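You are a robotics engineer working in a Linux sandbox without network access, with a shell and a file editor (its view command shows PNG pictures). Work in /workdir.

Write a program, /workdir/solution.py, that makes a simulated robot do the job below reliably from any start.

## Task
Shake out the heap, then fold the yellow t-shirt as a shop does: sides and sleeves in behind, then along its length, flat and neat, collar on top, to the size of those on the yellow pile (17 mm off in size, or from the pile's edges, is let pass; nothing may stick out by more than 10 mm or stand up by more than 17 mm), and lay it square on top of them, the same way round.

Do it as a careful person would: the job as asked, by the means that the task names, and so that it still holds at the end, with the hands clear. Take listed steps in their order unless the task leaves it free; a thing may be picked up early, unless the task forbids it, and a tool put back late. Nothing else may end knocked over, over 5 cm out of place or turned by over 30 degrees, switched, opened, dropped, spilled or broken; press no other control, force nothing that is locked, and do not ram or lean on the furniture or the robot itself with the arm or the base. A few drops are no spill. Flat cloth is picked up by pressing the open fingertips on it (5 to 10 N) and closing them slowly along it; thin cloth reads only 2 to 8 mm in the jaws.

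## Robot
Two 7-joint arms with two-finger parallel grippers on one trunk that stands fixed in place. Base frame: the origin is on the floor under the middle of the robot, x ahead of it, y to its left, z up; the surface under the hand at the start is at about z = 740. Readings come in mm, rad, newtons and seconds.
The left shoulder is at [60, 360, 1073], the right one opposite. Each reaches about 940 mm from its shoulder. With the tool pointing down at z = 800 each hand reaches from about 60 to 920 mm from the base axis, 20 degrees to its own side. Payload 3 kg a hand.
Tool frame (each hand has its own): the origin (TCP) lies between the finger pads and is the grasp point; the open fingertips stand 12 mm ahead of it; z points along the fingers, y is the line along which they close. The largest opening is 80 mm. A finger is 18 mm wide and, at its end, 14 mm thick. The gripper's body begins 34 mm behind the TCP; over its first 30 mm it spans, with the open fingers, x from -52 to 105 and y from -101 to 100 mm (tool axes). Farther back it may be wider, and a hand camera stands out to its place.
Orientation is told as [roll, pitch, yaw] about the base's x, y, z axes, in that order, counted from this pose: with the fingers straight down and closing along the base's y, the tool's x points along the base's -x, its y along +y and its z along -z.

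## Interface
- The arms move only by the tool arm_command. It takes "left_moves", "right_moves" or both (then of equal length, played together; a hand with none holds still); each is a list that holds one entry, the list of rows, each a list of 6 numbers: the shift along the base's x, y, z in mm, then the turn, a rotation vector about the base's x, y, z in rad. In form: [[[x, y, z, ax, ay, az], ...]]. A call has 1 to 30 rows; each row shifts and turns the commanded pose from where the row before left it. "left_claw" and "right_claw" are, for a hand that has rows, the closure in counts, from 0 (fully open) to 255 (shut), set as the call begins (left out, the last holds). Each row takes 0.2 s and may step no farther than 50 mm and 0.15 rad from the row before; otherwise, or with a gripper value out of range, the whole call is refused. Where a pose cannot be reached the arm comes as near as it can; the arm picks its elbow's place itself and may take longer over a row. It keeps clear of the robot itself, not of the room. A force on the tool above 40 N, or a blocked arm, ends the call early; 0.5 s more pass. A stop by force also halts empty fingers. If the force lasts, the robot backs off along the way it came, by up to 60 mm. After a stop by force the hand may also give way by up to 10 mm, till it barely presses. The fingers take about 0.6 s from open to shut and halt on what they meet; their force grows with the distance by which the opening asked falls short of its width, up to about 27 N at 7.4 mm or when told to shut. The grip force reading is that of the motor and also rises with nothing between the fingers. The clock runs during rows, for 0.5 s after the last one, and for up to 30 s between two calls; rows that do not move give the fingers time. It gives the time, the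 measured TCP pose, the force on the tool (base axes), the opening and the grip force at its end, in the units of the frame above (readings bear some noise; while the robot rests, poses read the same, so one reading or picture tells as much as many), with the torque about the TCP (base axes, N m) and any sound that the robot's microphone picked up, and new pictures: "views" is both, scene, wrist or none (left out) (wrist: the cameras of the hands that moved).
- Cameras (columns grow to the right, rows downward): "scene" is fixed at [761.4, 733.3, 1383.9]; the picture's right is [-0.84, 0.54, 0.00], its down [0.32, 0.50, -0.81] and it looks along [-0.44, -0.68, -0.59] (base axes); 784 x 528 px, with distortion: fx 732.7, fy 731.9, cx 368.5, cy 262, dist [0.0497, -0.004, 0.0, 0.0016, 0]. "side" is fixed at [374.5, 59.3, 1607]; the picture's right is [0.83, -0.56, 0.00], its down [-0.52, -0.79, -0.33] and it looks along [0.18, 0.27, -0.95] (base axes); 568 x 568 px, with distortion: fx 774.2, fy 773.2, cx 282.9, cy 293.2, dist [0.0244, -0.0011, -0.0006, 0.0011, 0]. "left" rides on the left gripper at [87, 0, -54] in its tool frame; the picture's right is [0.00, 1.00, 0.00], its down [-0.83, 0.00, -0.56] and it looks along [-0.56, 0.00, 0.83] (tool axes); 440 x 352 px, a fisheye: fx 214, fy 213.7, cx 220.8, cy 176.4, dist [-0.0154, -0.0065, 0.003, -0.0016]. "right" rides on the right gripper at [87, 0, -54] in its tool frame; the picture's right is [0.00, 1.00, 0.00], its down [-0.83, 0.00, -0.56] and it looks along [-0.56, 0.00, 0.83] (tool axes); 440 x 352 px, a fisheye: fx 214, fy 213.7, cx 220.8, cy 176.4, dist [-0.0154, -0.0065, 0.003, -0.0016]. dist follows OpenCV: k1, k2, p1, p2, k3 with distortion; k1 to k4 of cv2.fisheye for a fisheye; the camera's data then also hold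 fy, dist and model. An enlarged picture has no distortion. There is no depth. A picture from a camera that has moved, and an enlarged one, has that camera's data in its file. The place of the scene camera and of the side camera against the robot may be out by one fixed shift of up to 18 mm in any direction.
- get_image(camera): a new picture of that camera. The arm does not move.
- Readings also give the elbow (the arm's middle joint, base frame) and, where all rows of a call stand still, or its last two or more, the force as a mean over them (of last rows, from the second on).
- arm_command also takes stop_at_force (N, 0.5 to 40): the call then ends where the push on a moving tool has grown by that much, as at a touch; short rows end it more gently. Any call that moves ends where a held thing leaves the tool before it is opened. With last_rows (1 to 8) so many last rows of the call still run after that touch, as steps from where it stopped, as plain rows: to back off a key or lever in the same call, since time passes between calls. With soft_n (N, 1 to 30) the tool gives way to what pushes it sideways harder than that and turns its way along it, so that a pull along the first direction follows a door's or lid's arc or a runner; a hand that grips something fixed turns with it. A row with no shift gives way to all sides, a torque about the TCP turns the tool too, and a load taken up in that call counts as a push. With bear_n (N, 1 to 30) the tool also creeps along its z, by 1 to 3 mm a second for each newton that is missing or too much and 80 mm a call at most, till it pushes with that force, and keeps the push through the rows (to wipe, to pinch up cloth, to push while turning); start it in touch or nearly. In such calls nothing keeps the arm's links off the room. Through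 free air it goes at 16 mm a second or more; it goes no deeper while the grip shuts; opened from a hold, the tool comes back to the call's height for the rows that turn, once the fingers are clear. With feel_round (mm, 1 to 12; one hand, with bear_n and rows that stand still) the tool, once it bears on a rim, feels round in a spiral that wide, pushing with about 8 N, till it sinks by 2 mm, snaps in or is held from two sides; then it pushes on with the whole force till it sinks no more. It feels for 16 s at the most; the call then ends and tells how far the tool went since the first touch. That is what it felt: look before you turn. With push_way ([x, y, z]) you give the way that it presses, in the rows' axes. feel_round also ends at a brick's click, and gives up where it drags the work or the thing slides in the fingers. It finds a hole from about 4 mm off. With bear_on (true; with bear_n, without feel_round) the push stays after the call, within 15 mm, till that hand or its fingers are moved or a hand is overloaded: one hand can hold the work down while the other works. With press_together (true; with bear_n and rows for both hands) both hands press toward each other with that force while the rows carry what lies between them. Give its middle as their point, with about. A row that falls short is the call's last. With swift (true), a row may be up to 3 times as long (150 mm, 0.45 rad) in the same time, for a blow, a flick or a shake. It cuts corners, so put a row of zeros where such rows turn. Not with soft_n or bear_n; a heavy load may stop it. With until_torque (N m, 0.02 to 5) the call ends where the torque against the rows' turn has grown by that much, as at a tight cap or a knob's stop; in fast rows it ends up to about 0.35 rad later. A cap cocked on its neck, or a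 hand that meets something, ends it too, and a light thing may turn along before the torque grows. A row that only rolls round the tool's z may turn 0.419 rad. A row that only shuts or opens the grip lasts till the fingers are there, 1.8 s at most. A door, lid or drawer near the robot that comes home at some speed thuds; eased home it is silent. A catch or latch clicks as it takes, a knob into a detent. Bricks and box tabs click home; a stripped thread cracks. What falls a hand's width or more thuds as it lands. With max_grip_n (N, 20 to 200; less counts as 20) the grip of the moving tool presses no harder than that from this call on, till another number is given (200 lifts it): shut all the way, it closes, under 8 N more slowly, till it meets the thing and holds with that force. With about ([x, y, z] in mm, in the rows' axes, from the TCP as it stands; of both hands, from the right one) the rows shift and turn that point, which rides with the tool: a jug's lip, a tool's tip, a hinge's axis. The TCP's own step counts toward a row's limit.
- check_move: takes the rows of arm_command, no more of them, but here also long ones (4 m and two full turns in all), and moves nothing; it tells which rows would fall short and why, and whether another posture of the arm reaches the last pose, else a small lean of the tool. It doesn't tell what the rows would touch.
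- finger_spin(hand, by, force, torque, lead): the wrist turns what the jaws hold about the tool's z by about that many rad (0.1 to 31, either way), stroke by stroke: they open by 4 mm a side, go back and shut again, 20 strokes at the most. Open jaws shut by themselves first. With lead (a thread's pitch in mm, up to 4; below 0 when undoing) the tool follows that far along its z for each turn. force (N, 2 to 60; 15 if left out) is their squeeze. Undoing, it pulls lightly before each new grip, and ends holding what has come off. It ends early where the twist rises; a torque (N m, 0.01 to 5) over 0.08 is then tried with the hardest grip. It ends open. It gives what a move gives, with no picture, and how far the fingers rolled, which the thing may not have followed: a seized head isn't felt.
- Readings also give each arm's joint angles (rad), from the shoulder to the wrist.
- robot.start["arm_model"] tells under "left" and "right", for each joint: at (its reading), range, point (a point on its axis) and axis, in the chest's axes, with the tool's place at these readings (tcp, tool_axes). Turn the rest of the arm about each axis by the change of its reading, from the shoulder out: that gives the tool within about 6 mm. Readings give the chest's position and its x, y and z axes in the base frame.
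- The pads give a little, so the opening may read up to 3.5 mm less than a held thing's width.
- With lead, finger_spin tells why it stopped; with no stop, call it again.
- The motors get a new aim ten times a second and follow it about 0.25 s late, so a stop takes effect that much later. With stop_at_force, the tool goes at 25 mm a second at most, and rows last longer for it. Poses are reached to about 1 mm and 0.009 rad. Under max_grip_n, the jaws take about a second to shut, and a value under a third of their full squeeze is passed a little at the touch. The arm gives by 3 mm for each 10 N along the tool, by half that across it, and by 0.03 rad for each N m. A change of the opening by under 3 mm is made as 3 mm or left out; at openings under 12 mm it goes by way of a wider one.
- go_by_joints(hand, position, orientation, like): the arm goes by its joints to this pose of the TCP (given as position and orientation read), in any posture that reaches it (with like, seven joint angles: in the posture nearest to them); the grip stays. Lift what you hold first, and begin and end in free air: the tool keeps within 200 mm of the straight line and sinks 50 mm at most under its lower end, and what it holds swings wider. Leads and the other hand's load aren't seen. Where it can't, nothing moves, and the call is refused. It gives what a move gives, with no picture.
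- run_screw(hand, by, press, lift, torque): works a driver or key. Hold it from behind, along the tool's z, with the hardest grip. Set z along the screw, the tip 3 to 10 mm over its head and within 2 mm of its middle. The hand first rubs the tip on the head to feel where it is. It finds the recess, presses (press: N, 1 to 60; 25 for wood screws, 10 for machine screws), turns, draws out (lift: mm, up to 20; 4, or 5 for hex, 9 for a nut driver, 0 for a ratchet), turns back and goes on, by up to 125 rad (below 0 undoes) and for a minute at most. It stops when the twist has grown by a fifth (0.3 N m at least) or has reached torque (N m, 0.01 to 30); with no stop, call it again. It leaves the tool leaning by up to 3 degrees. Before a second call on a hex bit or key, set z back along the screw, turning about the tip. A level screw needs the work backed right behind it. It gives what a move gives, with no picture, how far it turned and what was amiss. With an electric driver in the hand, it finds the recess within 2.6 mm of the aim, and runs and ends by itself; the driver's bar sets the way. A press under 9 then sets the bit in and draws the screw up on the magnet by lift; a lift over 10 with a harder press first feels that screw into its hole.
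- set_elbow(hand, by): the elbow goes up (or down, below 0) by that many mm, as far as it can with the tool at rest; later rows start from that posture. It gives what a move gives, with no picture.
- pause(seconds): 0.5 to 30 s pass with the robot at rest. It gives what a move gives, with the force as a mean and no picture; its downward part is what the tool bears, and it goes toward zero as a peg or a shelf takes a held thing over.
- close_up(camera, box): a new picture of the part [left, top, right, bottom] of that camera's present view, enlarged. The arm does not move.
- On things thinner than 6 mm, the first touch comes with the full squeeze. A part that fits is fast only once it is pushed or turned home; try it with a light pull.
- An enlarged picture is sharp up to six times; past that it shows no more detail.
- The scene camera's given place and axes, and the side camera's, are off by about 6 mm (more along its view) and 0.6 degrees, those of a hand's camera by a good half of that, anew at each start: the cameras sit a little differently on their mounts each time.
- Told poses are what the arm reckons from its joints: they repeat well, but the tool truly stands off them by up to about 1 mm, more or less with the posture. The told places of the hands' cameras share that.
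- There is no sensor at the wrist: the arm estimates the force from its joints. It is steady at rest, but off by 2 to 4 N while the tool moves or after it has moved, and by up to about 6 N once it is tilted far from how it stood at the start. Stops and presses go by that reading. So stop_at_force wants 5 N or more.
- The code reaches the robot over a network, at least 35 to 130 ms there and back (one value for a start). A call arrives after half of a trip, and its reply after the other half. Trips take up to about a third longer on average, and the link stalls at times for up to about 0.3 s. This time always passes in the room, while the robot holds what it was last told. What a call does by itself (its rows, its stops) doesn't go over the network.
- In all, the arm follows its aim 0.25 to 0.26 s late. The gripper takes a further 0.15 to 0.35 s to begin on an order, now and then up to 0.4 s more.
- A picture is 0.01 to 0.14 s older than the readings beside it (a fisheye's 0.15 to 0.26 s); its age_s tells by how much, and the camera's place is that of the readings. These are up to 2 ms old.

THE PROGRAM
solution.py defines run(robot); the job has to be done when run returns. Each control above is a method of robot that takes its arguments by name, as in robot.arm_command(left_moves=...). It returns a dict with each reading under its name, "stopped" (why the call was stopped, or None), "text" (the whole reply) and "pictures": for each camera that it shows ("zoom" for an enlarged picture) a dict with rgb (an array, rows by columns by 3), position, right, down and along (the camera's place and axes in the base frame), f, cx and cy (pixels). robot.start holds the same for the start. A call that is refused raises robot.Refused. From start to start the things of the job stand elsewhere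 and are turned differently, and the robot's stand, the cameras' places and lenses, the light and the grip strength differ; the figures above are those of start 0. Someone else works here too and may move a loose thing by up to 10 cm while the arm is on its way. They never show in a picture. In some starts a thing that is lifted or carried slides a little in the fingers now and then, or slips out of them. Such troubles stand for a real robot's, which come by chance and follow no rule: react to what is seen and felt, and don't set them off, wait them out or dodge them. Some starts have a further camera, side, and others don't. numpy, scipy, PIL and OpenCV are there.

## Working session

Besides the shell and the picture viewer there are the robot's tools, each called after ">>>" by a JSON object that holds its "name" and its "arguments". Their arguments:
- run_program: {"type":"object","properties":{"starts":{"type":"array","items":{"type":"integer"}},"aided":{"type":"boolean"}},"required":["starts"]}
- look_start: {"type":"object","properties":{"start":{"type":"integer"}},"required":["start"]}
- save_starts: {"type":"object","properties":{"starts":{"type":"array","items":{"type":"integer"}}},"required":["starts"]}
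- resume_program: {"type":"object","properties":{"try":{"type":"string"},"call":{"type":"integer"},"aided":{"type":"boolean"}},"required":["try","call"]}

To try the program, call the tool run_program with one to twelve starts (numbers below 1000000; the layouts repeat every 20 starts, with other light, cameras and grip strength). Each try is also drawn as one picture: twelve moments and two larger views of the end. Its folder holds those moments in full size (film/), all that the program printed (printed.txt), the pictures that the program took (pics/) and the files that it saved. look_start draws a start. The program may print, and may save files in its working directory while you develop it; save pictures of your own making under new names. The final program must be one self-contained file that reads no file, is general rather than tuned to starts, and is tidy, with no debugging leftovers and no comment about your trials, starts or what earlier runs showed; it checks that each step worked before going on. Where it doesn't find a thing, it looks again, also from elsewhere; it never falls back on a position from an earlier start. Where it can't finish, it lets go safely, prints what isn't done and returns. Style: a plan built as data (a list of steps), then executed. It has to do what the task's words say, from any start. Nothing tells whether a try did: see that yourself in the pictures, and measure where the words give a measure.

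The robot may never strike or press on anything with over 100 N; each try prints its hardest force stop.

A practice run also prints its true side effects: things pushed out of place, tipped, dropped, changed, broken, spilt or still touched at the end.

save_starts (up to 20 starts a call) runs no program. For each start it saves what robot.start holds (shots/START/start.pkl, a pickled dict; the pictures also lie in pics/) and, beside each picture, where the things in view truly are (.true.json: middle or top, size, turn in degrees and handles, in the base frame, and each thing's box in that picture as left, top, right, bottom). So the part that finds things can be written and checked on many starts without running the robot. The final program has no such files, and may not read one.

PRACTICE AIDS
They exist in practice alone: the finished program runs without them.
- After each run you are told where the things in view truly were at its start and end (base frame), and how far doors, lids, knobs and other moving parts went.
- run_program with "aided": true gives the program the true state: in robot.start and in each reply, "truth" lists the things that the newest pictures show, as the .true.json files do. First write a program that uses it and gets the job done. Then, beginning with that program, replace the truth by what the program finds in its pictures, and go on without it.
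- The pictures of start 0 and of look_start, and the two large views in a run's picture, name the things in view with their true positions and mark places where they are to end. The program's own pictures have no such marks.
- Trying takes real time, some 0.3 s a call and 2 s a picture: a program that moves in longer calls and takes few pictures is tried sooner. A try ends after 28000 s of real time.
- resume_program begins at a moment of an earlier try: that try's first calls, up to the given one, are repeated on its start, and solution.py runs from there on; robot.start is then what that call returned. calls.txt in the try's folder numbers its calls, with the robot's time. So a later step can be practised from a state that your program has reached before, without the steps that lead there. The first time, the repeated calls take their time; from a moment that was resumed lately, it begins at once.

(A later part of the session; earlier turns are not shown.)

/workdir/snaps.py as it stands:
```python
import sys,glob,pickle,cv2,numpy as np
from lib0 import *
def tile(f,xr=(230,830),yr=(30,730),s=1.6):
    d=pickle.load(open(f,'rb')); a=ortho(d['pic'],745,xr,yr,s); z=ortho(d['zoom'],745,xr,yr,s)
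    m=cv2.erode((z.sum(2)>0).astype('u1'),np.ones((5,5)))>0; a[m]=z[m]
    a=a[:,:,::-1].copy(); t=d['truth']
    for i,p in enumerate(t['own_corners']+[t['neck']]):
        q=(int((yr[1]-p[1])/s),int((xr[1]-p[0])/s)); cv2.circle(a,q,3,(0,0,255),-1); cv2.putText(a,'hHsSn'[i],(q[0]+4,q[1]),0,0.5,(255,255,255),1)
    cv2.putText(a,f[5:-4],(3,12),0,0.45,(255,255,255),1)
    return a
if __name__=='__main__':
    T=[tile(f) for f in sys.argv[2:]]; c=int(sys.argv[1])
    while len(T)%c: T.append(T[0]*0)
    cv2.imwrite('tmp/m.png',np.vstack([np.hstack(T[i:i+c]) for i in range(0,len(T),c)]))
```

View /workdir/tmp/m.png

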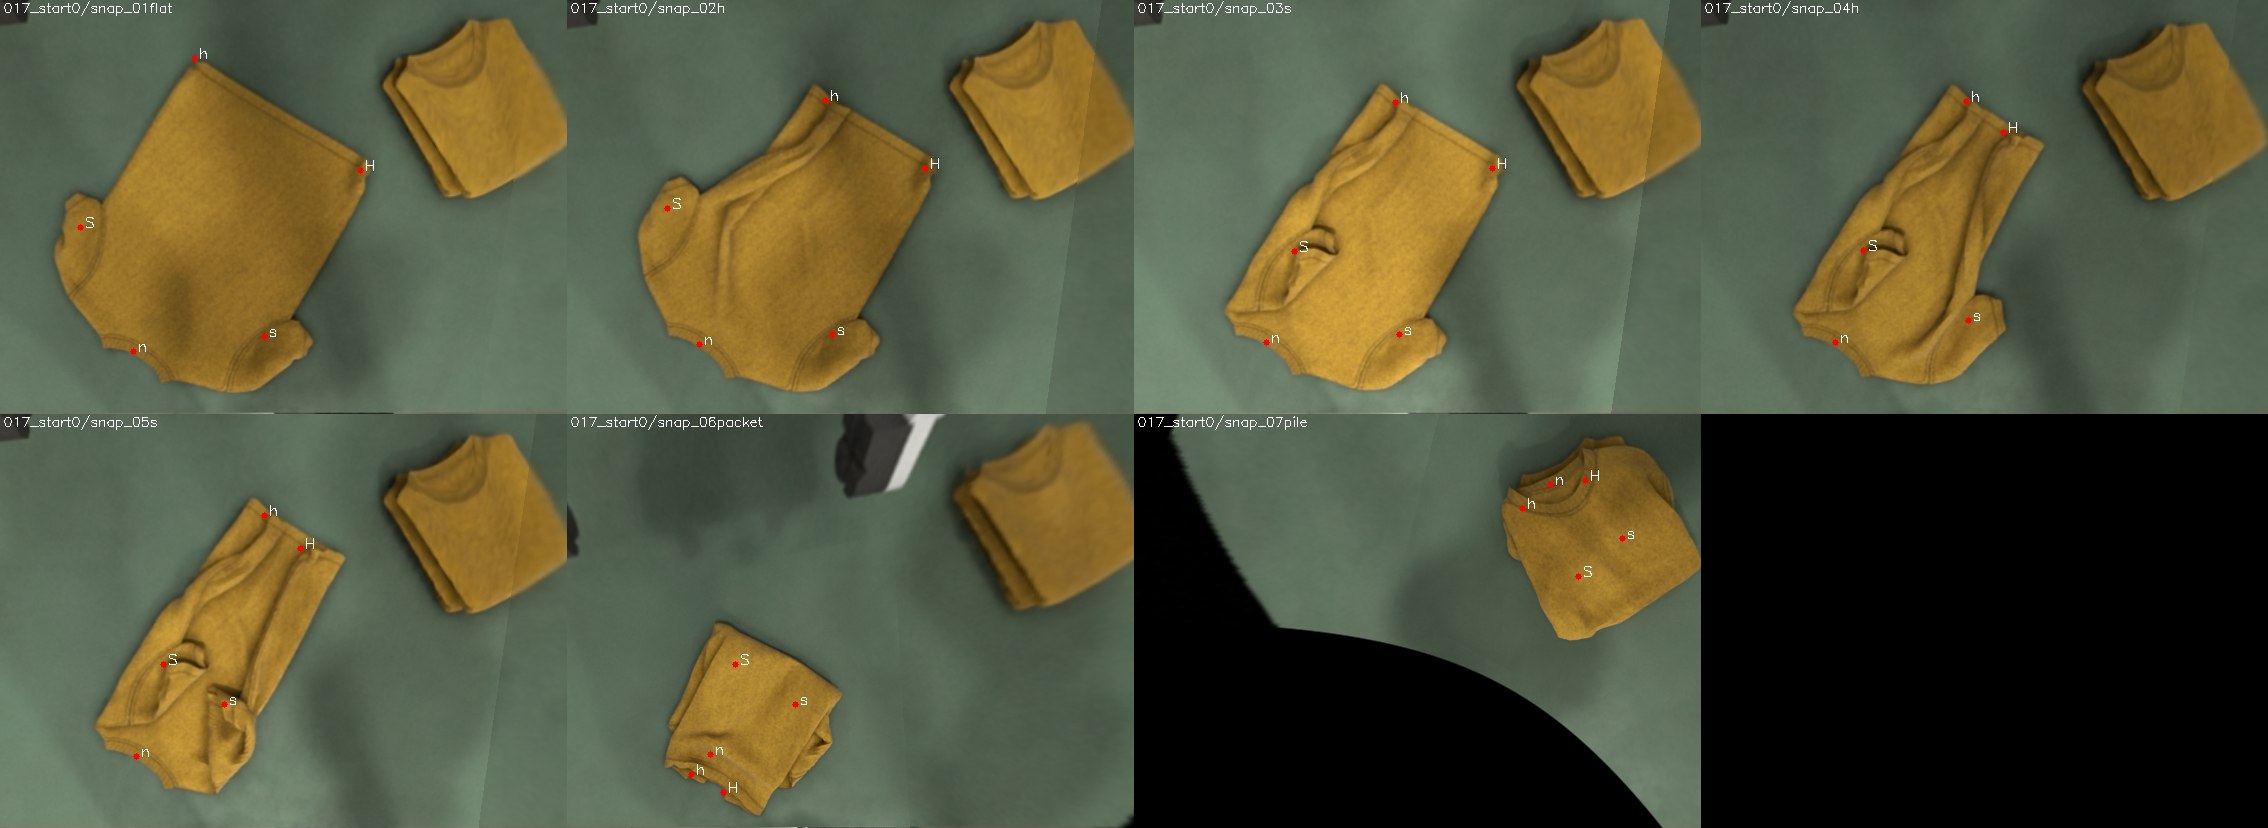

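```bash
cd /workdir; ls; cat core.py
```

```text
core.py
dev.py
exp.py
exp12.py
harness.py
kin.py
lib0.py
mont.py
pics
prof.py
runs
shots
sn.py
snaps.py
solution.py
start0
tmp
import cv2
import numpy as np
from scipy.optimize import least_squares
from scipy.spatial import cKDTree
from scipy.spatial.transform import Rotation

HANDS = ("left", "right")
DOWN = np.diag([-1.0, 1.0, -1.0])
TABLE = 740.0
PINCH_Z = TABLE + 14.3
SHOULDER = {"left": np.array([60.0, 360.0, 1073.0]), "right": np.array([60.0, -360.0, 1073.0])}
SIDE = {"left": 1, "right": -1}
EASY_YAW = {"left": -45.0, "right": 45.0}
STILL = [0.0] * 6


class Trouble(Exception):
    """A step did not work."""


def unit(v):
    return np.asarray(v, float) / max(np.linalg.norm(v), 1e-9)


def heading(degrees):
    return np.array([np.cos(np.radians(degrees)), np.sin(np.radians(degrees))])


def azimuth(v):
    return float(np.degrees(np.arctan2(v[1], v[0])))


def left_of(v):
    return np.array([-v[1], v[0]])


def wrap(degrees, period=360.0):
    return (degrees + period / 2) % period - period / 2


def at(xy, z):
    return np.array([xy[0], xy[1], z], float)


def leaned(lean):
    """Rotation that leans fingers pointing down toward a level vector, by its length in degrees."""
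    return Rotation.from_rotvec(np.radians([lean[1], -lean[0], 0.0])).as_matrix()


def wrist_reach(hand, p, fingers):
    out = at(unit(p[:2] - SHOULDER[hand][:2]), 0.0)
    side = unit(out - fingers * (out @ fingers))
    return np.linalg.norm(p - 210 * fingers - 88 * side - SHOULDER[hand])


def pose(hand, xy, z, yaw, lean=(0.0, 0.0)):
    """Tool pose; the fingers lean outward as far as the arm's length calls for."""
    p = at(xy, z)
    out = unit(p[:2] - SHOULDER[hand][:2])
    for extra in range(0, 42, 2):
        tilt = leaned(np.asarray(lean) + extra * out)
        if wrist_reach(hand, p, -tilt[:, 2]) < 703:
            break
    return p, tilt @ Rotation.from_euler("z", yaw, degrees=True).as_matrix() @ DOWN


def easy_yaw(hand, xy, line):
    """The yaw with the jaws closing along line that leaves the wrist most room to turn."""
    middle = azimuth(np.asarray(xy) - SHOULDER[hand][:2]) + EASY_YAW[hand]
    return middle + wrap(azimuth(line) - 90 - middle, 180)


def counts(opening):
    return int(round(255 * (1 - opening / 80)))


def difference(a, b):
    return np.r_[b[0] - a[0], Rotation.from_matrix(b[1] @ a[1].T).as_rotvec()]


def spaced(ways, step):
    """Evenly timed poses through each hand's list of poses, the first left out."""
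    legs = {h: [difference(a, b) for a, b in zip(w, w[1:])] for h, w in ways.items()}
    cost = np.max([[max(np.linalg.norm(d[:3]) / step, np.linalg.norm(d[3:]) / 0.13, 1e-6) for d in ds]
                   for ds in legs.values()], axis=0)
    clock = np.r_[0, np.cumsum(cost)]
    poses = {h: [] for h in ways}
    for t in np.linspace(0, clock[-1], int(np.ceil(clock[-1])) + 1)[1:]:
        i = min(np.searchsorted(clock, t, side="right") - 1, len(cost) - 1)
        for hand, way in ways.items():
            d = legs[hand][i] * (t - clock[i]) / cost[i]
            poses[hand].append((way[i][0] + d[:3], Rotation.from_rotvec(d[3:]).as_matrix() @ way[i][1]))
    return poses


def chain(model, angles):
    """Tool place, tool axes and elbow place at these joint angles, in the chest's axes."""
    turn, shift, joints = np.eye(3), np.zeros(3), []
    for axis, point, by in zip(model["axis"], np.array(model["point"]), np.subtract(angles, model["at"])):
        joints.append(turn @ point + shift)
        step = cv2.Rodrigues(unit(axis) * by)[0]
        turn, shift = turn @ step, shift + turn @ (point - step @ point)
    return turn @ model["tcp"] + shift, turn @ np.transpose(model["tool_axes"]), joints[3]


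def posture(model, hand, goal, swing):
    """Joint angles for a tool pose with the elbow up and swung outward by about swing mm."""
    chest = at((0, 0), SHOULDER[hand][2])
    out = unit(goal[0][:2] - SHOULDER[hand][:2])
    elbow = SHOULDER[hand] + at(SIDE[hand] * swing * left_of(out), 300.0)
    low, high = np.transpose(model["range"]) + [[0.08], [-0.08]]

    def errors(angles):
        p, axes, e = chain(model, angles)
        return np.r_[p + chest - goal[0], 150 * (axes - goal[1]).ravel(), 0.03 * (e + chest - elbow)]

    seeds = [[-np.radians(azimuth(out) + SIDE[hand] * aside), 0.4, -np.radians(SIDE[hand] * aside), 2.0, 0, 0.8, roll]
             for aside in (5, 50) for roll in (-2.3, 0.7)]
    return min((least_squares(errors, np.clip(s, low, high), bounds=(low, high), max_nfev=40) for s in seeds),
               key=lambda r: r.cost).x


class Arms:
    """Moves the hands along poses and checks that they arrive."""

    def __init__(self, robot):
        self.robot = robot
        self.state = robot.start

    def now(self, hand):
        turn = Rotation.from_euler("xyz", self.state[hand + "_orientation"]).as_matrix()
        return np.array(self.state[hand + "_position"], float), turn @ DOWN

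    def play(self, rows, opening=None, **options):
        if opening is not None:
            options.update({h + "_claw": counts(opening) for h in rows})
        for first in range(0, len(next(iter(rows.values()))), 30):
            moves = {h + "_moves": [[list(map(float, r)) for r in rs[first:first + 30]]] for h, rs in rows.items()}
            self.state = self.robot.arm_command(**moves, **options)
            if self.state["stopped"] or "out of reach" in self.state["text"]:
                return False
        return True

    def miss(self, goal):
        gaps = [difference(self.now(h), p) for h, p in goal.items()]
        return max(np.linalg.norm(d[:3]) + 100 * np.linalg.norm(d[3:]) for d in gaps)

    def move(self, *legs, **options):
        """Each leg is ({hand: poses}, mm per row). True if the hands got to the last poses."""
        path = {h: [self.now(h)] for h in legs[0][0]}
        for ways, step in legs:
            for hand, more in spaced({h: [path[h][-1], *w] for h, w in ways.items()}, step).items():
                path[hand] += more
        for _ in range(3):
            if self.play({h: [difference(a, b) for a, b in zip(p, p[1:])] for h, p in path.items()}, **options):
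                break
            if self.state["stopped"]:
                break
            stops = [dict(zip(path, poses)) for poses in zip(*path.values())]
            k = min(int(np.argmin([self.miss(s) for s in stops])) + 1, len(stops) - 1)
            back = spaced({h: [self.now(h), p[k]] for h, p in path.items()}, 40)
            path = {h: [self.now(h), *back[h], *p[k + 1:]] for h, p in path.items()}
        return self.miss({h: p[-1] for h, p in path.items()}) < 10

    def travel(self, hand, goal, swing=0.0):
        """Takes an empty hand through free air to a pose, in a posture with room to work."""
        angles = posture(self.robot.start["arm_model"][hand], hand, goal, swing)
        turn = Rotation.from_matrix(goal[1] @ DOWN).as_euler("xyz")
        try:
            self.state = self.robot.go_by_joints(hand=hand, position=goal[0].tolist(), orientation=turn.tolist(),
                                                 like=angles.tolist())
        except self.robot.Refused:
            return self.move(({hand: [goal]}, 48))
        return self.miss({hand: goal}) < 10

    def grip(self, hands, opening):
        self.play({h: [STILL] for h in hands}, opening)

    def holds(self, hand):
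        return 0.4 < self.state[hand + "_opening"] < 30


CELL = 2.0
ORIGIN = np.array([246.0, -200.0])
GRID = np.stack(np.meshgrid(np.arange(ORIGIN[0], 1000, CELL), np.arange(ORIGIN[1], 860, CELL), indexing="ij"), -1)


def project(camera, points):
    d = np.asarray(points, float) - camera["position"]
    x, y, z = d @ camera["right"], d @ camera["down"], d @ camera["along"]
    if camera.get("model") == "fisheye":
        r = np.hypot(x, y) + 1e-9
        angle = np.arctan2(r, z)
        scale = angle * np.polyval([*camera["dist"][::-1], 1.0], angle ** 2) / r
    else:
        scale = 1 / np.maximum(z, 1.0)
    return np.stack([x * scale * camera["f"] + camera["cx"],
                     y * scale * camera.get("fy", camera["f"]) + camera["cy"]], -1)


class View:
    """A wide and an enlarged picture from one place, read on level planes."""

    def __init__(self, *pictures):
        self.pictures = pictures

    def colours(self, xy, z):
        points = np.concatenate([xy, np.full(xy.shape[:-1] + (1,), z)], -1)
        out = np.zeros(xy.shape[:-1] + (3,), np.float32)
        for picture in self.pictures:
            uv = project(picture, points).astype(np.float32)
            size = np.array(picture["rgb"].shape[1::-1])
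            inside = np.all((uv >= 1) & (uv <= size - 2), -1)
            out[inside] = cv2.remap(np.asarray(picture["rgb"], np.float32), uv, None, cv2.INTER_LINEAR)[inside]
        return out

    def yellow(self, z):
        r, g, b = np.moveaxis(cv2.GaussianBlur(self.colours(GRID, z), (0, 0), 0.7) + 4, -1, 0)
        mask = ((r - b) > 0.3 * (r + b)) & (r > 0.98 * g)
        return mask.astype(np.uint8)


def evenly(polygon, step):
    ring = np.vstack([polygon, polygon[:1]])
    run = np.r_[0, np.cumsum(np.linalg.norm(np.diff(ring, axis=0), axis=1))]
    s = np.arange(0, run[-1], step)
    return np.stack([np.interp(s, run, ring[:, k]) for k in range(2)], -1)


def area(outline):
    return cv2.contourArea(outline.astype(np.float32), True)


def outlines(mask):
    """The large patches of a mask as smooth counter-clockwise outlines, a point every 2 mm."""
    fine = cv2.resize(cv2.GaussianBlur(mask.astype(np.float32), (0, 0), 0.8), None, fx=2, fy=2) > 0.45
    found = []
    for c in cv2.findContours(fine.astype(np.uint8), cv2.RETR_EXTERNAL, cv2.CHAIN_APPROX_NONE)[0]:
        ring = (c[:, 0, ::-1] - 0.5) * CELL / 2 + ORIGIN
        if abs(area(ring)) > 6000:
            ring = ring if area(ring) > 0 else ring[::-1]
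            found.append(evenly(np.mean([np.roll(ring, k, 0) for k in range(-2, 3)], 0), 2.0))
    return found


def middle(outline):
    m = cv2.moments(outline.astype(np.float32))
    return np.array([m["m10"], m["m01"]]) / m["m00"]


HALF_SHIRT = np.array([[161, 0], [161, 258], [198, 250], [250, 322], [135, 395], [56, 430], [50, 442], [25, 433]], float)
SHIRT = np.vstack([HALF_SHIRT, HALF_SHIRT[::-1] * [-1, 1]])


class Frame:
    """Place of a shape on the table: u runs to its right, v along it."""

    def __init__(self, origin, along):
        self.origin, self.v = np.asarray(origin, float), unit(along)
        self.u = -left_of(self.v)

    def world(self, uv):
        return self.origin + np.asarray(uv, float) @ [self.u, self.v]

    def local(self, xy):
        return (np.asarray(xy, float) - self.origin) @ np.array([self.u, self.v]).T


def fit_shape(shape, outline):
    """Frame in which the shape lies best on the outline, and each model point's distance from it."""
    model, tree, centre = evenly(shape, 8.0), cKDTree(outline), middle(shape)

    def gaps(x):
        return tree.query(Frame(x[:2], heading(x[2])).world(model - centre))[0]

    tries = sorted(([*middle(outline), a] for a in range(0, 360, 10)), key=lambda x: gaps(x).mean())[:6]
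    best = min((least_squares(gaps, x, loss="cauchy", f_scale=4.0, diff_step=1e-3) for x in tries), key=lambda r: r.cost).x
    frame = Frame(best[:2], heading(best[2]))
    return Frame(frame.world(-centre), frame.v), model, gaps(best)


def refit(frame, points, outline):
    """The frame moved a little, so that these of its points lie on the outline again."""
    tree, centre = cKDTree(outline), points.mean(0)

    def gaps(x):
        return tree.query(Frame(x[:2], heading(x[2])).world(points - centre))[0]

    x = least_squares(gaps, [*frame.world(centre), azimuth(frame.v)], loss="cauchy", f_scale=4.0, diff_step=1e-3).x
    moved = Frame(x[:2], heading(x[2]))
    return Frame(moved.world(-centre), moved.v)


def flank(frame, outline, side, v):
    """How far the outline reaches to one side of the frame's axis at v."""
    local = frame.local(outline)
    near = np.abs(local[:, 1] - v) < 4
    return (side * local[near, 0]).max() if near.any() else 0.0
```

```bash
cd /workdir; cat harness.py exp.py; cat sn.py; cat prof.py
```

```text
# ---------------- dev harness
import time, pickle, builtins, os
LOG=open('log.txt','w')
def print(*a,**k): builtins.print(*a,file=LOG,flush=True)
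np.set_printoptions(precision=1,suppress=True)
class Spy:
    def __init__(s,r): s.r=r; s.Refused=r.Refused; s.start=r.start; s.n=0; s.tr=None; s.k=0; s.all=None; s.t=0; s.el=r.start['left_elbow']
    def __getattr__(s,name):
        def f(**k):
            s.n+=1
            t0=time.time()
            try: r=getattr(s.r,name)(**k)
            except s.r.Refused as e: print('REFUSED',name,str(e)[:200]); raise
            if name=='go_by_joints': print(f"[{s.n} {time.time()-t0:.0f}s] t={r['t']:.1f} joints",k['hand'],np.round(r[k['hand']+'_position']),'elbow',np.round(r[k['hand']+'_elbow']),'dq',np.abs(np.subtract(r[k['hand']+'_joint angles'],k['like'])).max().round(2),r['stopped'] or '')
            if name=='arm_command':
                s.el=r['left_elbow']
                s.t=r['t']; why=(r.get('stopped') or '')[:90]
                if 'out of reach' in r['text']: i=r['text'].index('out of reach'); why+=r['text'][max(0,i-12):i+170].split('right_pos')[0].replace('\n',' ').replace('approached as far as the arm can','')
                print(f"[{s.n} {time.time()-t0:.0f}s] t={r['t']:.1f} {why}",*[f"|{h[0]} {np.round(r[h+'_position']).astype(int)} F{np.round(r[h+'_wrist_force']).astype(int)} o{r[h+'_opening']}" for h in HANDS if h+'_moves' in k],'e',int(s.el[1]))
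            if r.get('truth'):
                tr=r['truth']; s.all=tr if isinstance(tr,list) else tr.get('things',[])
                for o in s.all:
                    if o['name']=='yellow t-shirt': s.tr=o
            return r
        return f
def keep(spy,view,name,**more):
    spy.k+=1
    pickle.dump(dict(pic=view.pictures[0],zoom=view.pictures[-1],truth=spy.tr,all=spy.all,**more),open(f'snap_{spy.k:02d}{name}.pkl','wb'))
    print('SNAP',spy.k,name,'call',spy.n,{k:spy.tr[k] for k in('lies_open','top_z')} if spy.tr else '')
PARK=([330,-170],1000,30)
def look(arms,centre,z=1170,plane=743,span=330):
    out=unit(np.asarray(centre)-SHOULDER['left'][:2])
    for back in range(0,300,20):
        mine=pose('left',centre+(85-back)*out,z,azimuth(out),-20*out)
        if mine[1][:2,2]@out<-np.sin(np.radians(19-back/8)): break
    ways={'left':[mine],'right':[pose('right',*PARK)]}
    arms.move((ways,48),opening=80)
    wide=arms.robot.get_image(camera='left')['pictures']['left']
    uv=project(wide,[at(centre+span*heading(a),plane) for a in range(0,360,30)])
    lo,hi=uv.min(0),uv.max(0); side=min(max(hi-lo),350); c=np.clip((lo+hi)/2,side/2,np.array([440,352])-side/2)
    box=[int(x) for x in (*(c-side/2),*(c+side/2))]
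    return View(wide,arms.robot.close_up(camera='left',box=box)['pictures']['zoom'])
def shirt_outline(view,pile):
    m=view.yellow(743); m[np.linalg.norm(GRID-pile+[0,25],axis=-1)<150]=0
    return max(outlines(m),key=lambda c:middle(c)[1])
def pinch(arms,grips,opening,z=PINCH_Z):
    def level(h): return {hand:[pose(hand,xy,h,yaw,lean)] for hand,(xy,yaw,lean) in grips.items()}
    arms.move((level(z+80),48),(level(z+14),40),(level(z),8),opening=opening)
    arms.grip(grips,0)
def tilted_z(opening,tilt):
    t=np.radians(abs(tilt)); return PINCH_Z-12+12*np.cos(t)+(opening/2+10)*np.sin(t)
def lay_two(arms,pl,pr,P,hang=420,end=(745,335),course=-25):
    a=azimuth(pl-pr); D=np.linalg.norm(pl-pr); turn=wrap(course+90-a); yaw={'left':a-180,'right':a}; side={'left':1,'right':-1}
    tw={'left':-P['tw'],'right':P['tw']}
    pinch(arms,{'left':(pl,yaw['left']+tw['left'],(0,0)),'right':(pr,yaw['right']+tw['right'],(0,0))},P['hw'])
    e=heading(course); end=np.array(end,float); start=end-e*(hang+P['drag'])
    def both(*stops): return {h:[pose(h,c+side[h]*D/2*heading(a+turn*f),z,yaw[h]+turn*f+tw[h]*(1-f*P['untw'])) for c,z,f in stops] for h in HANDS}
    c0=(pl+pr)/2; high=start+e*100; top=TABLE+hang+50
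    arms.move((both((c0,860,0),*[(c0+(high-c0)*f,860+(top-860)*min(1,1.4*f),f) for f in(.25,.5,.75,1)]),48))
    if not all(arms.holds(h) for h in HANDS): raise Trouble('lost')
    sw=np.r_[e*70,60,0,0,0]
    arms.play({h:[sw,-sw]*2 for h in HANDS},swift=True)
    arms.move((both((start,top-10,1)),48),(both((start+e*80,TABLE+hang-30,1),(start+e*(80+.3*hang),TABLE+.6*hang,1),(end-e*90,810,1),(end,P['hz'],1)),40))
    arms.play({h:[STILL,[*(e*5),30,0,0,0],[0,0,40,0,0,0]] for h in HANDS},opening=50)
def fold(arms,a,b,w,peak,tin,tout,z0=None,z1=762,step=30,hand='left'):
    e=unit(b-a); yaw=easy_yaw(hand,a,e); z0=tilted_z(w,tin) if z0 is None else z0
    pinch(arms,{hand:(a,yaw,e*tin)},w,z0)
    way=[pose(hand,a+(b-a)*(1-np.cos(t))/2,z0+(z1-z0)*t/np.pi+peak*np.sin(t),yaw,e*(tin+(-tout-tin)*t/np.pi)) for t in np.linspace(0,np.pi,11)[1:]]
    if not arms.move(({hand:way},step)): raise Trouble('fold')
    arms.play({hand:[STILL,[*(e*12),10,0,0,0],[*(e*5),45,0,0,0]]},opening=30)
def edge(C,F,uv,into):
    """outline point on the model line through uv along 'into', outermost"""
    L=F.local(C); d=L-uv; into=unit(into); near=np.abs(d@left_of(into))<4
    if not near.any(): return C[np.argmin(np.linalg.norm(d,axis=1))]
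    return C[near][np.argmin(d[near]@into)]

def hem_lay(spy,arms,pile,P):
    v=look(arms,np.array([520,400.])); keep(spy,v,'T'); C=shirt_outline(v,pile)
    O=np.array(spy.tr['own_corners'])[:2,:2]; O=O[np.argsort(-O[:,1])]; n=unit(O[0]-O[1]); e=-left_of(n)
    Q=[C[np.argmax(C@(-e+s*n))] for s in(1,-1)]; n=unit(Q[0]-Q[1]); F=Frame(Q[0],-left_of(n)); W=np.linalg.norm(Q[0]-Q[1]); print('hem',Q,W)
    pl,pr=[F.world([u,P['hd']]) for u in(P['hu'],W-P['hu'])]
    lay_two(arms,pl,pr,P)
def sides(spy,arms,pile,P,mid):
    v=look(arms,mid); keep(spy,v,'flat'); C=shirt_outline(v,pile); F,m,g=fit_shape(SHIRT,C); print('fit',F.origin,azimuth(F.v),np.mean(g<6))
    if np.mean(g<6)<.35: raise Trouble('not flat')
    half=P['half']
    def side(s,vv,peak):
        a=edge(C,F,[s*161,vv],[-s,0])-s*F.u*P['d']; L=F.local(a); b=F.world([s*2*half-L[0],L[1]+(P['dv'] if vv>200 else -P['dh'])])
        print('fold',L)
        if s*L[0]>half: fold(arms,a,b,P['w'],peak,P['tin'],P['tout'])
    v0=max(F.local(C)[np.abs(F.local(C)[:,0])<130][:,1].min(),0)
    for s in(1,-1):
        for k in P['order']:
            side(s,*{'h':(v0+35,40),'s':(P['sv'],P['speak']),'a':(225,50),'m':(150,50)}[k])
            v=look(arms,mid); keep(spy,v,k); C=shirt_outline(v,pile)
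    return F,C

SIDE={'left':1,'right':-1}
def pair(c,z,D,a,lean=(0,0),vee=0,twist=0):
    """both hands on a line through c at azimuth a (right to left), jaws across it"""
    n=heading(a)
    return {h:pose(h,c+s*D/2*n,z,a-90-s*(90+twist)+(180 if h=='left' and twist>60 else 0),np.asarray(lean)-s*vee*n) for h,s in SIDE.items()}
def ways(*pairs): return {h:[p[h] for p in pairs] for h in HANDS}
def pinch2(arms,c,z,D,a,w,**k):
    for h,g in pair(c,890,D+80,a,**k).items(): need(arms.travel(h,g,170 if h=='left' else 60),'travel')
    need(arms.move((ways(pair(c,z+40,D,a,**k),pair(c,z+14,D,a,**k)),40),(ways(pair(c,z,D,a,**k)),8),opening=w),'reach')
    arms.grip(HANDS,0)
    if not all(arms.holds(h) for h in HANDS): raise Trouble('no hold')
def need(ok,why):
    if not ok: raise Trouble(why)
def shoulder_lay(spy,arms,pile,P,hem=np.array([693,281.]),course=-31):
    v=look(arms,np.array([560,420.])); keep(spy,v,'pre'); C=shirt_outline(v,pile); F,m,g=fit_shape(SHIRT,C); print('fit',F.origin,azimuth(F.v),np.mean(g<6))
    Q=[edge(C,F,[s*P['su'],400],[0,-1])-F.v*P['sd'] for s in(1,-1)]; vg=np.mean(F.local(Q)[:,1])
    c0=(Q[0]+Q[1])/2; D=np.linalg.norm(Q[0]-Q[1]); a=azimuth(Q[0]-Q[1]); a=wrap(a-60,180)+60; tw=P['stw']
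    pinch2(arms,c0,PINCH_Z,D,a,P['sw'],twist=tw)
    e=heading(course); A=course+90; end=hem-e*vg; start=end+e*(vg+P['sdrag']); top=TABLE+vg+55; high=start-e*130
    def S(c,z,f=1,lean=0): return pair(c,z,D,a+(A-a)*f,lean=e*lean,twist=tw)
    need(arms.move((ways(S(c0+e*20,820,0),*[S(c0+(high-c0)*f,820+(top-820)*min(1,1.2*f),f) for f in(.25,.5,.75,1)]),48)),'lift')
    sw=np.r_[-e*70,30,0,0,0]
    arms.play({h:[sw,-sw]*2 for h in HANDS},swift=True)
    arms.robot.get_image(camera='scene')
    need(arms.move((ways(S(start,top-20)),48),(ways(S(start-e*80,TABLE+vg-30),S(start-e*(80+.3*vg),TABLE+.6*vg),S(end+e*90,805),S(end,P['sz'])),40)),'lay')
    arms.play({h:[STILL,[0,0,30,0,0,0],[0,0,40,0,0,0]] for h in HANDS},opening=50)
def length(spy,arms,pile,P,F,C):
    L=F.local(C); top=L[:,1].max(); line=top-P['len']; low=L[L[:,1]<90]; hi=L[L[:,1]>300]
    u0=np.mean([low[:,0].min(),low[:,0].max()]); u1=np.mean([hi[:,0].min(),hi[:,0].max()]); D=P['lD']
    v0=max(F.local(edge(C,F,[u0+s*D/2,0],[0,1]))[1] for s in(1,-1))+P['ld']
    a=F.world([u0,v0]); b=F.world([u1,2*line-v0]); A=wrap(azimuth(F.u)-60,180)+60; print('length',F.local(a),F.local(b))
    z0=P['lz']; pinch2(arms,a,z0,D,A,P['lw'],vee=8)
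    need(arms.move((ways(*[pair(a+(b-a)*(1-np.cos(t))/2,z0+(P['lz1']-z0)*t/np.pi+P['lpeak']*np.sin(t),D+P['lT'],A,lean=-F.v*P['ltout']*t/np.pi,vee=8+10*t/np.pi) for t in np.linspace(0,np.pi,11)[1:]]),30)),'length')
    arms.grip(HANDS,36); arms.robot.get_image(camera='left')
    need(arms.move((ways(pair(b+F.v*10,P['lz1']+12,D+P['lT'],A,vee=18),pair(b+F.v*10,P['lz1']+60,D+20,A,vee=18),pair(b-F.v*30,P['lz1']+110,D+110,A,vee=18)),30)),'off')
    v=look(arms,F.world([0,line+110]),1080,span=200); keep(spy,v,'packet'); return shirt_outline(v,pile)
def carry(spy,arms,pile,pv,P,F,C):
    c=F.v; G=Frame(middle(C),c); L=G.local(C); low=L[L[:,1]<-40]; u0=np.mean([low[:,0].min(),low[:,0].max()]); D=P['cD']; print('packet',np.ptp(L,axis=0))
    Q=[edge(C,G,[u0+s*D/2,-110],[0,1])+c*P['cd'] for s in(1,-1)]; a=(Q[0]+Q[1])/2; A=wrap(azimuth(G.u)-60,180)+60; B=azimuth(pv)+90
    pinch2(arms,a,P['cz'],D,A,P['cw'],vee=8)
    end=pile-pv*(114-P['cend']); H=782+235; s0=end+pv*(225+P['cdrag']); m=a+c*150
    def S(p,z,f=1,lean=0): return pair(p,z,D,A+(B-A)*f,lean=pv*lean,vee=8)
    need(arms.move((ways(S(a+c*20,810,0),S(a+c*110,920,0),S(m,H+20,0),*[S(m+(s0-m)*f,H+20,f) for f in(.25,.5,.75,1)]),30)),'carry')
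    for cam in('scene','left','right'): arms.robot.get_image(camera=cam)
    need(arms.move((ways(S(s0-pv*40,H-25,1,5),S(s0-pv*130,H-110,1,12),S(end+pv*40,835,1,20),S(end,P['cz1'],1,P['ctout'])),25)),'lay on pile')
    arms.play({h:[STILL,[*(-pv*15),10,0,0,0],[*(-pv*10),45,0,0,0]] for h in HANDS},opening=40)
    arms.play({'right':[[-20,-30,30,0,0,0]]*4,'left':[[0,10,30,0,0,0]]*4})
    v=look(arms,pile,1060,782,200); keep(spy,v,'pile'); arms.robot.get_image(camera='scene')
BASE=dict(hw=48,hd=14,hu=14,tw=45,untw=1,drag=70,hz=768,w=40,d=8,tin=0,tout=20,half=102,order='sh',sv=275,speak=80,dv=10,dh=0,
          su=120,sd=14,stw=-65,sw=44,sdrag=60,sz=760,
          len=225,ld=10,lw=44,lz=757,lz1=780,lpeak=130,lD=130,ltout=15,
          cD=130,cd=4,cw=50,cz=764,cend=5,cdrag=20,cz1=812,ctout=25)

def hem_keep(spy,arms,pile,P,hem=np.array([693,281.]),course=-31):
    v=look(arms,np.array([520,400.])); keep(spy,v,'pre'); C=shirt_outline(v,pile); F,m,g=fit_shape(SHIRT,C); print('fit',F.origin,azimuth(F.v),np.mean(g<6))
    Q=[C[np.argmax(C@(-F.v+s*F.u))] for s in(1,-1)]; n=unit(Q[0]-Q[1]); Q=[q-s*n*P['ku']+left_of(n)*P['kd'] for q,s in zip(Q,(1,-1))]
    c0=(Q[0]+Q[1])/2; D=np.linalg.norm(Q[0]-Q[1]); a=wrap(azimuth(n)-60,180)+60; tw=P['ktw']; vg=430
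    pinch2(arms,c0,PINCH_Z,D,a,P['kw'],twist=tw)
    e=heading(course); A=course+90; end=hem-e*P['kd']; start=end-e*(vg+P['kdrag']); top=TABLE+vg+50; high=start+e*130
    def S(c,z,f=1,lean=0): return pair(c,z,D+P['kT'],a+(A-a)*f,lean=e*lean,twist=tw)
    need(arms.move((ways(S(c0-e*20,820,0),*[S(c0+(high-c0)*f,820+(top-820)*min(1,1.1*f),f) for f in(.25,.5,.75,1)]),48)),'lift')
    sw=np.r_[-e*70,30,0,0,0]
    arms.play({h:[sw,-sw]*2 for h in HANDS},swift=True)
    arms.robot.get_image(camera='scene')
    need(arms.move((ways(S(start,top-10)),48),(ways(S(start+e*80,TABLE+vg-30),S(start+e*(80+.3*vg),TABLE+.6*vg),S(end-e*90,805),S(end,P['kz'])),40)),'lay')
    arms.play({h:[STILL,[0,0,30,0,0,0],[0,0,40,0,0,0]] for h in HANDS},opening=P['kw'])
BASE.update(ku=14,kd=14,ktw=90,kw=44,kdrag=70,kT=0,kz=757,order='hs',half=100,dv=12,sv=282,lT=8,cd=10,cz=760)

def sides(spy,arms,pile,P,mid):
    v=look(arms,mid); keep(spy,v,'flat'); C=shirt_outline(v,pile); F,m,g=fit_shape(SHIRT,C); print('fit',F.origin,azimuth(F.v),np.mean(g<6))
    if np.mean(g<6)<.35: raise Trouble('not flat')
    M=F.local(C)[::3]
    for s in(1,-1):
        for k in 'hs':
            vv,peak,half,dv,z1={'h':(P['hv'],P['hpeak'],P['hhalf'],-P['dh'],763),'s':(P['sv'],P['speak'],P['shalf'],P['dv'],768 if s>0 else 776)}[k]
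            if s<0:
                other=np.mean([flank(F,C,1,x) for x in((40,90,140) if k=='h' else(260,310,360))]); half+=np.clip(92-other,-8,8)+P[k+'2']; print('other',other)
            a=F.world([s*(flank(F,C,s,vv)-P['d']),vv]); L=F.local(a); b=F.world([s*2*half-L[0],vv+dv]); print('fold',L,half)
            fold(arms,a,b,P['w'],peak,P['tin'],P['tout'],z1=z1)
            v=look(arms,mid); keep(spy,v,k); C=shirt_outline(v,pile)
            M=M[(s*M[:,0]<65)|((k=='h')&(M[:,1]>410))]; F=refit(F,M,C)
            print('prof',*[np.round([flank(F,C,t,x) for x in(15,40,80,120,160,200,240,280,320,360,390)]).astype(int) for t in(1,-1)])
    return F,C
BASE.update(w=30,d=13,hv=85,hpeak=40,hhalf=88,shalf=108,h2=0,s2=0,ltout=0,lT=6,len=222,lD=128)
def run(robot):
    spy=Spy(robot); arms=Arms(spy); pile=np.array([695,14.]); pv=heading(30); P=dict(BASE)
    try:
        F,C=sides(spy,arms,pile,P,np.array([520,400.]))
        C=length(spy,arms,pile,P,F,C)
        carry(spy,arms,pile,pv,P,F,C)
    except Trouble as e: print('TROUBLE',e)
import snaps,cv2,numpy as np,sys,glob,os
# sn.py RUNGLOB COLS SCALE [pattern] [x0 x1 y0 y1]
runs=sorted(glob.glob('runs/'+sys.argv[1]+'*'),key=lambda r:(r[5:8],len(r),r)); c=int(sys.argv[2]); s=float(sys.argv[3]); pat=sys.argv[4] if len(sys.argv)>4 else ''
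a=[float(x) for x in sys.argv[5:]] or [260,880,120,760]
T=[snaps.tile(f,(a[0],a[1]),(a[2],a[3]),s) for r in runs for p in pat.split(',') for f in sorted(glob.glob(r+'/snap_*'+p+'*.pkl'))]
c=min(c,len(T))
while len(T)%c: T.append(T[0]*0)
cv2.imwrite('tmp/m.png',np.vstack([np.hstack(T[i:i+c]) for i in range(0,len(T),c)]))
import sys,glob,pickle
from core import *
np.set_printoptions(linewidth=200)
def outline(f,z=743):
    d=pickle.load(open(f,'rb')); v=View(d['pic'],d['zoom']); return max(outlines(v.yellow(z)),key=lambda c:middle(c)[1])
def profile(L,vs):
    out=[]
    for v in vs:
        n=L[np.abs(L[:,1]-v)<2.5,0]; out.append((n.max(),n.min()) if len(n) else (0,0))
    return np.round(out).astype(int).T
if __name__=='__main__':
  vs=[15,40,80,120,160,200,240,280,320,360,390,405]
  print(' '*22,np.array(vs))
  for r in sys.argv[1:]:
    fs=sorted(glob.glob(f'runs/{r}*/snap_*.pkl')); F=None
    for f in fs:
        if 'packet' in f: break
        if 'flat' in f: F=fit_shape(SHIRT,outline(f))[0]
        if F is None: continue
        L=F.local(outline(f)); p=profile(L,vs); print(f[5:-4].replace('snap_','').ljust(22),p[0],p[1],L[:,1].min().round(),L[:,1].max().round())
```

```bash
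cd /workdir; ls runs; ls runs/017_start0; cat runs/017_start0/log.txt | cut -c1-200 | tail -90; python3 sn.py 017 4 0.7 '' 260 880 -150 720
```

```text
002_start1
003_start0
004_start0
004_start3
004_start5
004_start6
005_start0
005_start1
005_start10
005_start17
005_start2
005_start3
005_start4
005_start5
005_start6
005_start7
005_start8
005_start9
006_start0
006_start1
006_start10
006_start17
006_start2
006_start3
006_start4
006_start5
006_start6
006_start7
006_start8
006_start9
007_start0
008_start0
009_start0
009_start1
009_start2
009_start3
009_start4
009_start5
010_start0
011_start0
012_start0
013_start0
014_start0
015_start0
016_start0
017_start0
calls.txt
film
film.png
log.txt
pics
printed.txt
snap_01flat.pkl
snap_02h.pkl
snap_03s.pkl
snap_04h.pkl
snap_05s.pkl
snap_06packet.pkl
snap_07pile.pkl
solution.py
[1 1s] t=129.2  |l [ 604  408 1170] F[ 2  1 -1] o80.0 |r [ 330 -170 1000] F[ 0 -1  1] o79.7 e 355
SNAP 1 flat call 3 {'lies_open': 0.94, 'top_z': 769.0}
fit [691.9 271. ] 148.8130173384591 0.645933014354067
fold [151.2  85. ] 88
[4 4s] t=132.3  |l [697 444 755] F[1 1 4] o30.1 e 361
[5 38s] t=137.9  |l [698 444 755] F[-1  0  4] o3.4 e 361
[6 17s] t=139.8  |l [632 336 762] F[ 0 -1  2] o3.1 e 232
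[7 17s] t=142.2  |l [623 321 818] F[0 0 1] o30.1 e 235
[8 1s] t=144.4  |l [ 604  407 1170] F[0 1 0] o80.0 |r [ 330 -170 1000] F[0 0 2] o79.7 e 328
SNAP 2 h call 10 {'lies_open': 0.8, 'top_z': 769.0}
prof [ 72  72  77  80 100 120 185 185 183 155 124] [154 161 164 164 166 167 166 215 203 188 171]
fold [171.9 282. ] 108
[11 9s] t=147.6  |l [542 565 756] F[1 0 3] o30.4 e 364
[12 21s] t=149.7  |l [542 565 756] F[ 1 -2  4] o3.7 e 364
[13 25s] t=152.6  |l [465 462 766] F[ 1 -1  0] o3.7 e 305
[14 23s] t=155.0  |l [456 448 821] F[ 1  0 -1] o29.4 e 271
[15 4s] t=158.2  |l [ 604  407 1170] F[ 1  0 -2] o80.0 |r [ 330 -170 1000] F[1 0 1] o79.7 e 251
SNAP 3 s call 17 {'lies_open': 0.71, 'top_z': 775.0}
prof [72 73 78 80 82 94 97 97 99 95 96] [154 161 163 165 166 167 167 215 203 188 170]
other 77.40967447843947
fold [-150.6   85. ] 96.0
[18 6s] t=161.4  |l [545 186 755] F[1 0 2] o29.8 e 117
[19 6s] t=162.8  |l [545 186 755] F[1 1 3] o2.2 e 117
[20 13s] t=164.4  |l [603 280 763] F[1 1 1] o2.2 e 197
[21 12s] t=166.1  |l [612 295 818] F[2 0 0] o30.1 e 205
[22 2s] t=168.3  |l [ 604  407 1169] F[ 2  1 -2] o80.0 |r [ 329 -170 1000] F[0 0 0] o79.7 e 253
SNAP 4 h call 24 {'lies_open': 0.6, 'top_z': 775.0}
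prof [68 70 74 76 78 90 92 93 94 90 91] [100 100 101 105 109 112 176 195 183 175 156]
other 92.08856471013702
fold [-181.3  282. ] 107.91143528986298
[25 5s] t=171.8  |l [363 264 757] F[-2  0 10] o30.4 e 136
[26 8s] t=173.1  |l [363 265 757] F[ 0  3 10] o1.6 e 136
[27 14s] t=175.3  |l [428 394 773] F[-1  1  1] o1.6 e 237
[28 8s] t=176.8  |l [436 409 829] F[ 1  0 -1] o30.4 e 260
[29 11s] t=179.0  |l [ 605  407 1170] F[ 1 -1  0] o80.0 |r [ 330 -170 1000] F[-1 -1  1] o79.7 e 248
SNAP 5 s call 31 {'lies_open': 0.54, 'top_z': 787.0}
prof [62 64 69 72 74 87 91 92 94 90 91] [107 107 109 111 114 115 116 113 133 130 122]
length [-19.7  14.9] [-20.5 421.7]
[32 3s] t=183.5 joints left [734. 352. 890.] elbow [ 310.  464. 1256.] dq 0.02 
[33 3s] t=186.9 joints right [629. 172. 890.] elbow [ 294. -179. 1212.] dq 0.03 
[34 8s] t=188.6  |l [714 317 758] F[0 1 2] o44.0 |r [649 207 758] F[0 0 2] o43.7 e 458
[35 15s] t=190.2  |l [714 317 758] F[1 1 3] o3.4 |r [649 206 758] F[1 0 2] o2.5 e 458
[36 37s] t=194.5  |l [364 525 779] F[3 1 0] o3.1 |r [297 409 780] F[0 0 0] o2.5 e 518
[37 8s] t=195.9  |l [364 525 779] F[2 2 0] o36.3 |r [297 410 780] F[0 0 1] o36.3 e 518
[39 8s] t=197.5  |l [417 555 890] F[ 0  1 -1] o36.3 |r [296 349 890] F[ 0  0 -1] o36.3 e 435
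[40 4s] t=201.8  |l [ 504  456 1080] F[ 0  1 -1] o79.7 |r [ 330 -170 1001] F[0 0 2] o79.4 e 189
SNAP 6 packet call 42 {'lies_open': 0.31, 'top_z': 788.0}
packet [240.8 238.5]
[43 3s] t=204.8 joints left [539. 466. 890.] elbow [ 153.  534. 1333.] dq 0.01 
[44 3s] t=207.9 joints right [433. 286. 890.] elbow [ 228. -140. 1246.] dq 0.01 
[45 10s] t=209.6  |l [519 432 762] F[0 1 7] o49.9 |r [453 320 763] F[ 0 -1  8] o49.6 e 557
[46 23s] t=211.9  |l [519 432 762] F[1 1 6] o6.5 |r [453 321 764] F[0 0 6] o5.9 e 557
[47 65s] t=219.0  |l [ 742  176 1035] F[ 0 -1 -2] o5.9 |r [ 796   57 1033] F[0 1 1] o5.6 e 402
[48 10s] t=220.2  |l [ 780  139 1035] F[0 0 0] o5.9 |r [ 846   24 1033] F[-1  1  0] o5.6 e 368
[52 28s] t=223.7  |l [568  16 813] F[0 1 0] o6.2 |r [633 -96 814] F[ 0  1 -1] o5.6 e 282
[53 12s] t=226.0  |l [546   4 868] F[1 0 0] o40.0 |r [ 612 -108  868] F[0 0 0] o39.4 e 288
[54 1s] t=228.5  |l [546  44 989] F[ 1 -1 -2] o40.0 |r [ 532 -228  988] F[0 1 1] o39.4 e 312
[55 2s] t=231.7  |l [ 681   20 1061] F[-1  0  1] o80.0 |r [ 330 -170 1000] F[ 1 -1  1] o79.4 e 263
SNAP 7 pile call 57 {'lies_open': 0.29, 'top_z': 823.0}
```

View /workdir/tmp/m.png

```text
read_image /workdir/tmp/m.png failed: ret.returncode=1, ret.stderr=b'convert: the picture is 4972x1772 pixels; each side may be at most 4096\n'
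```

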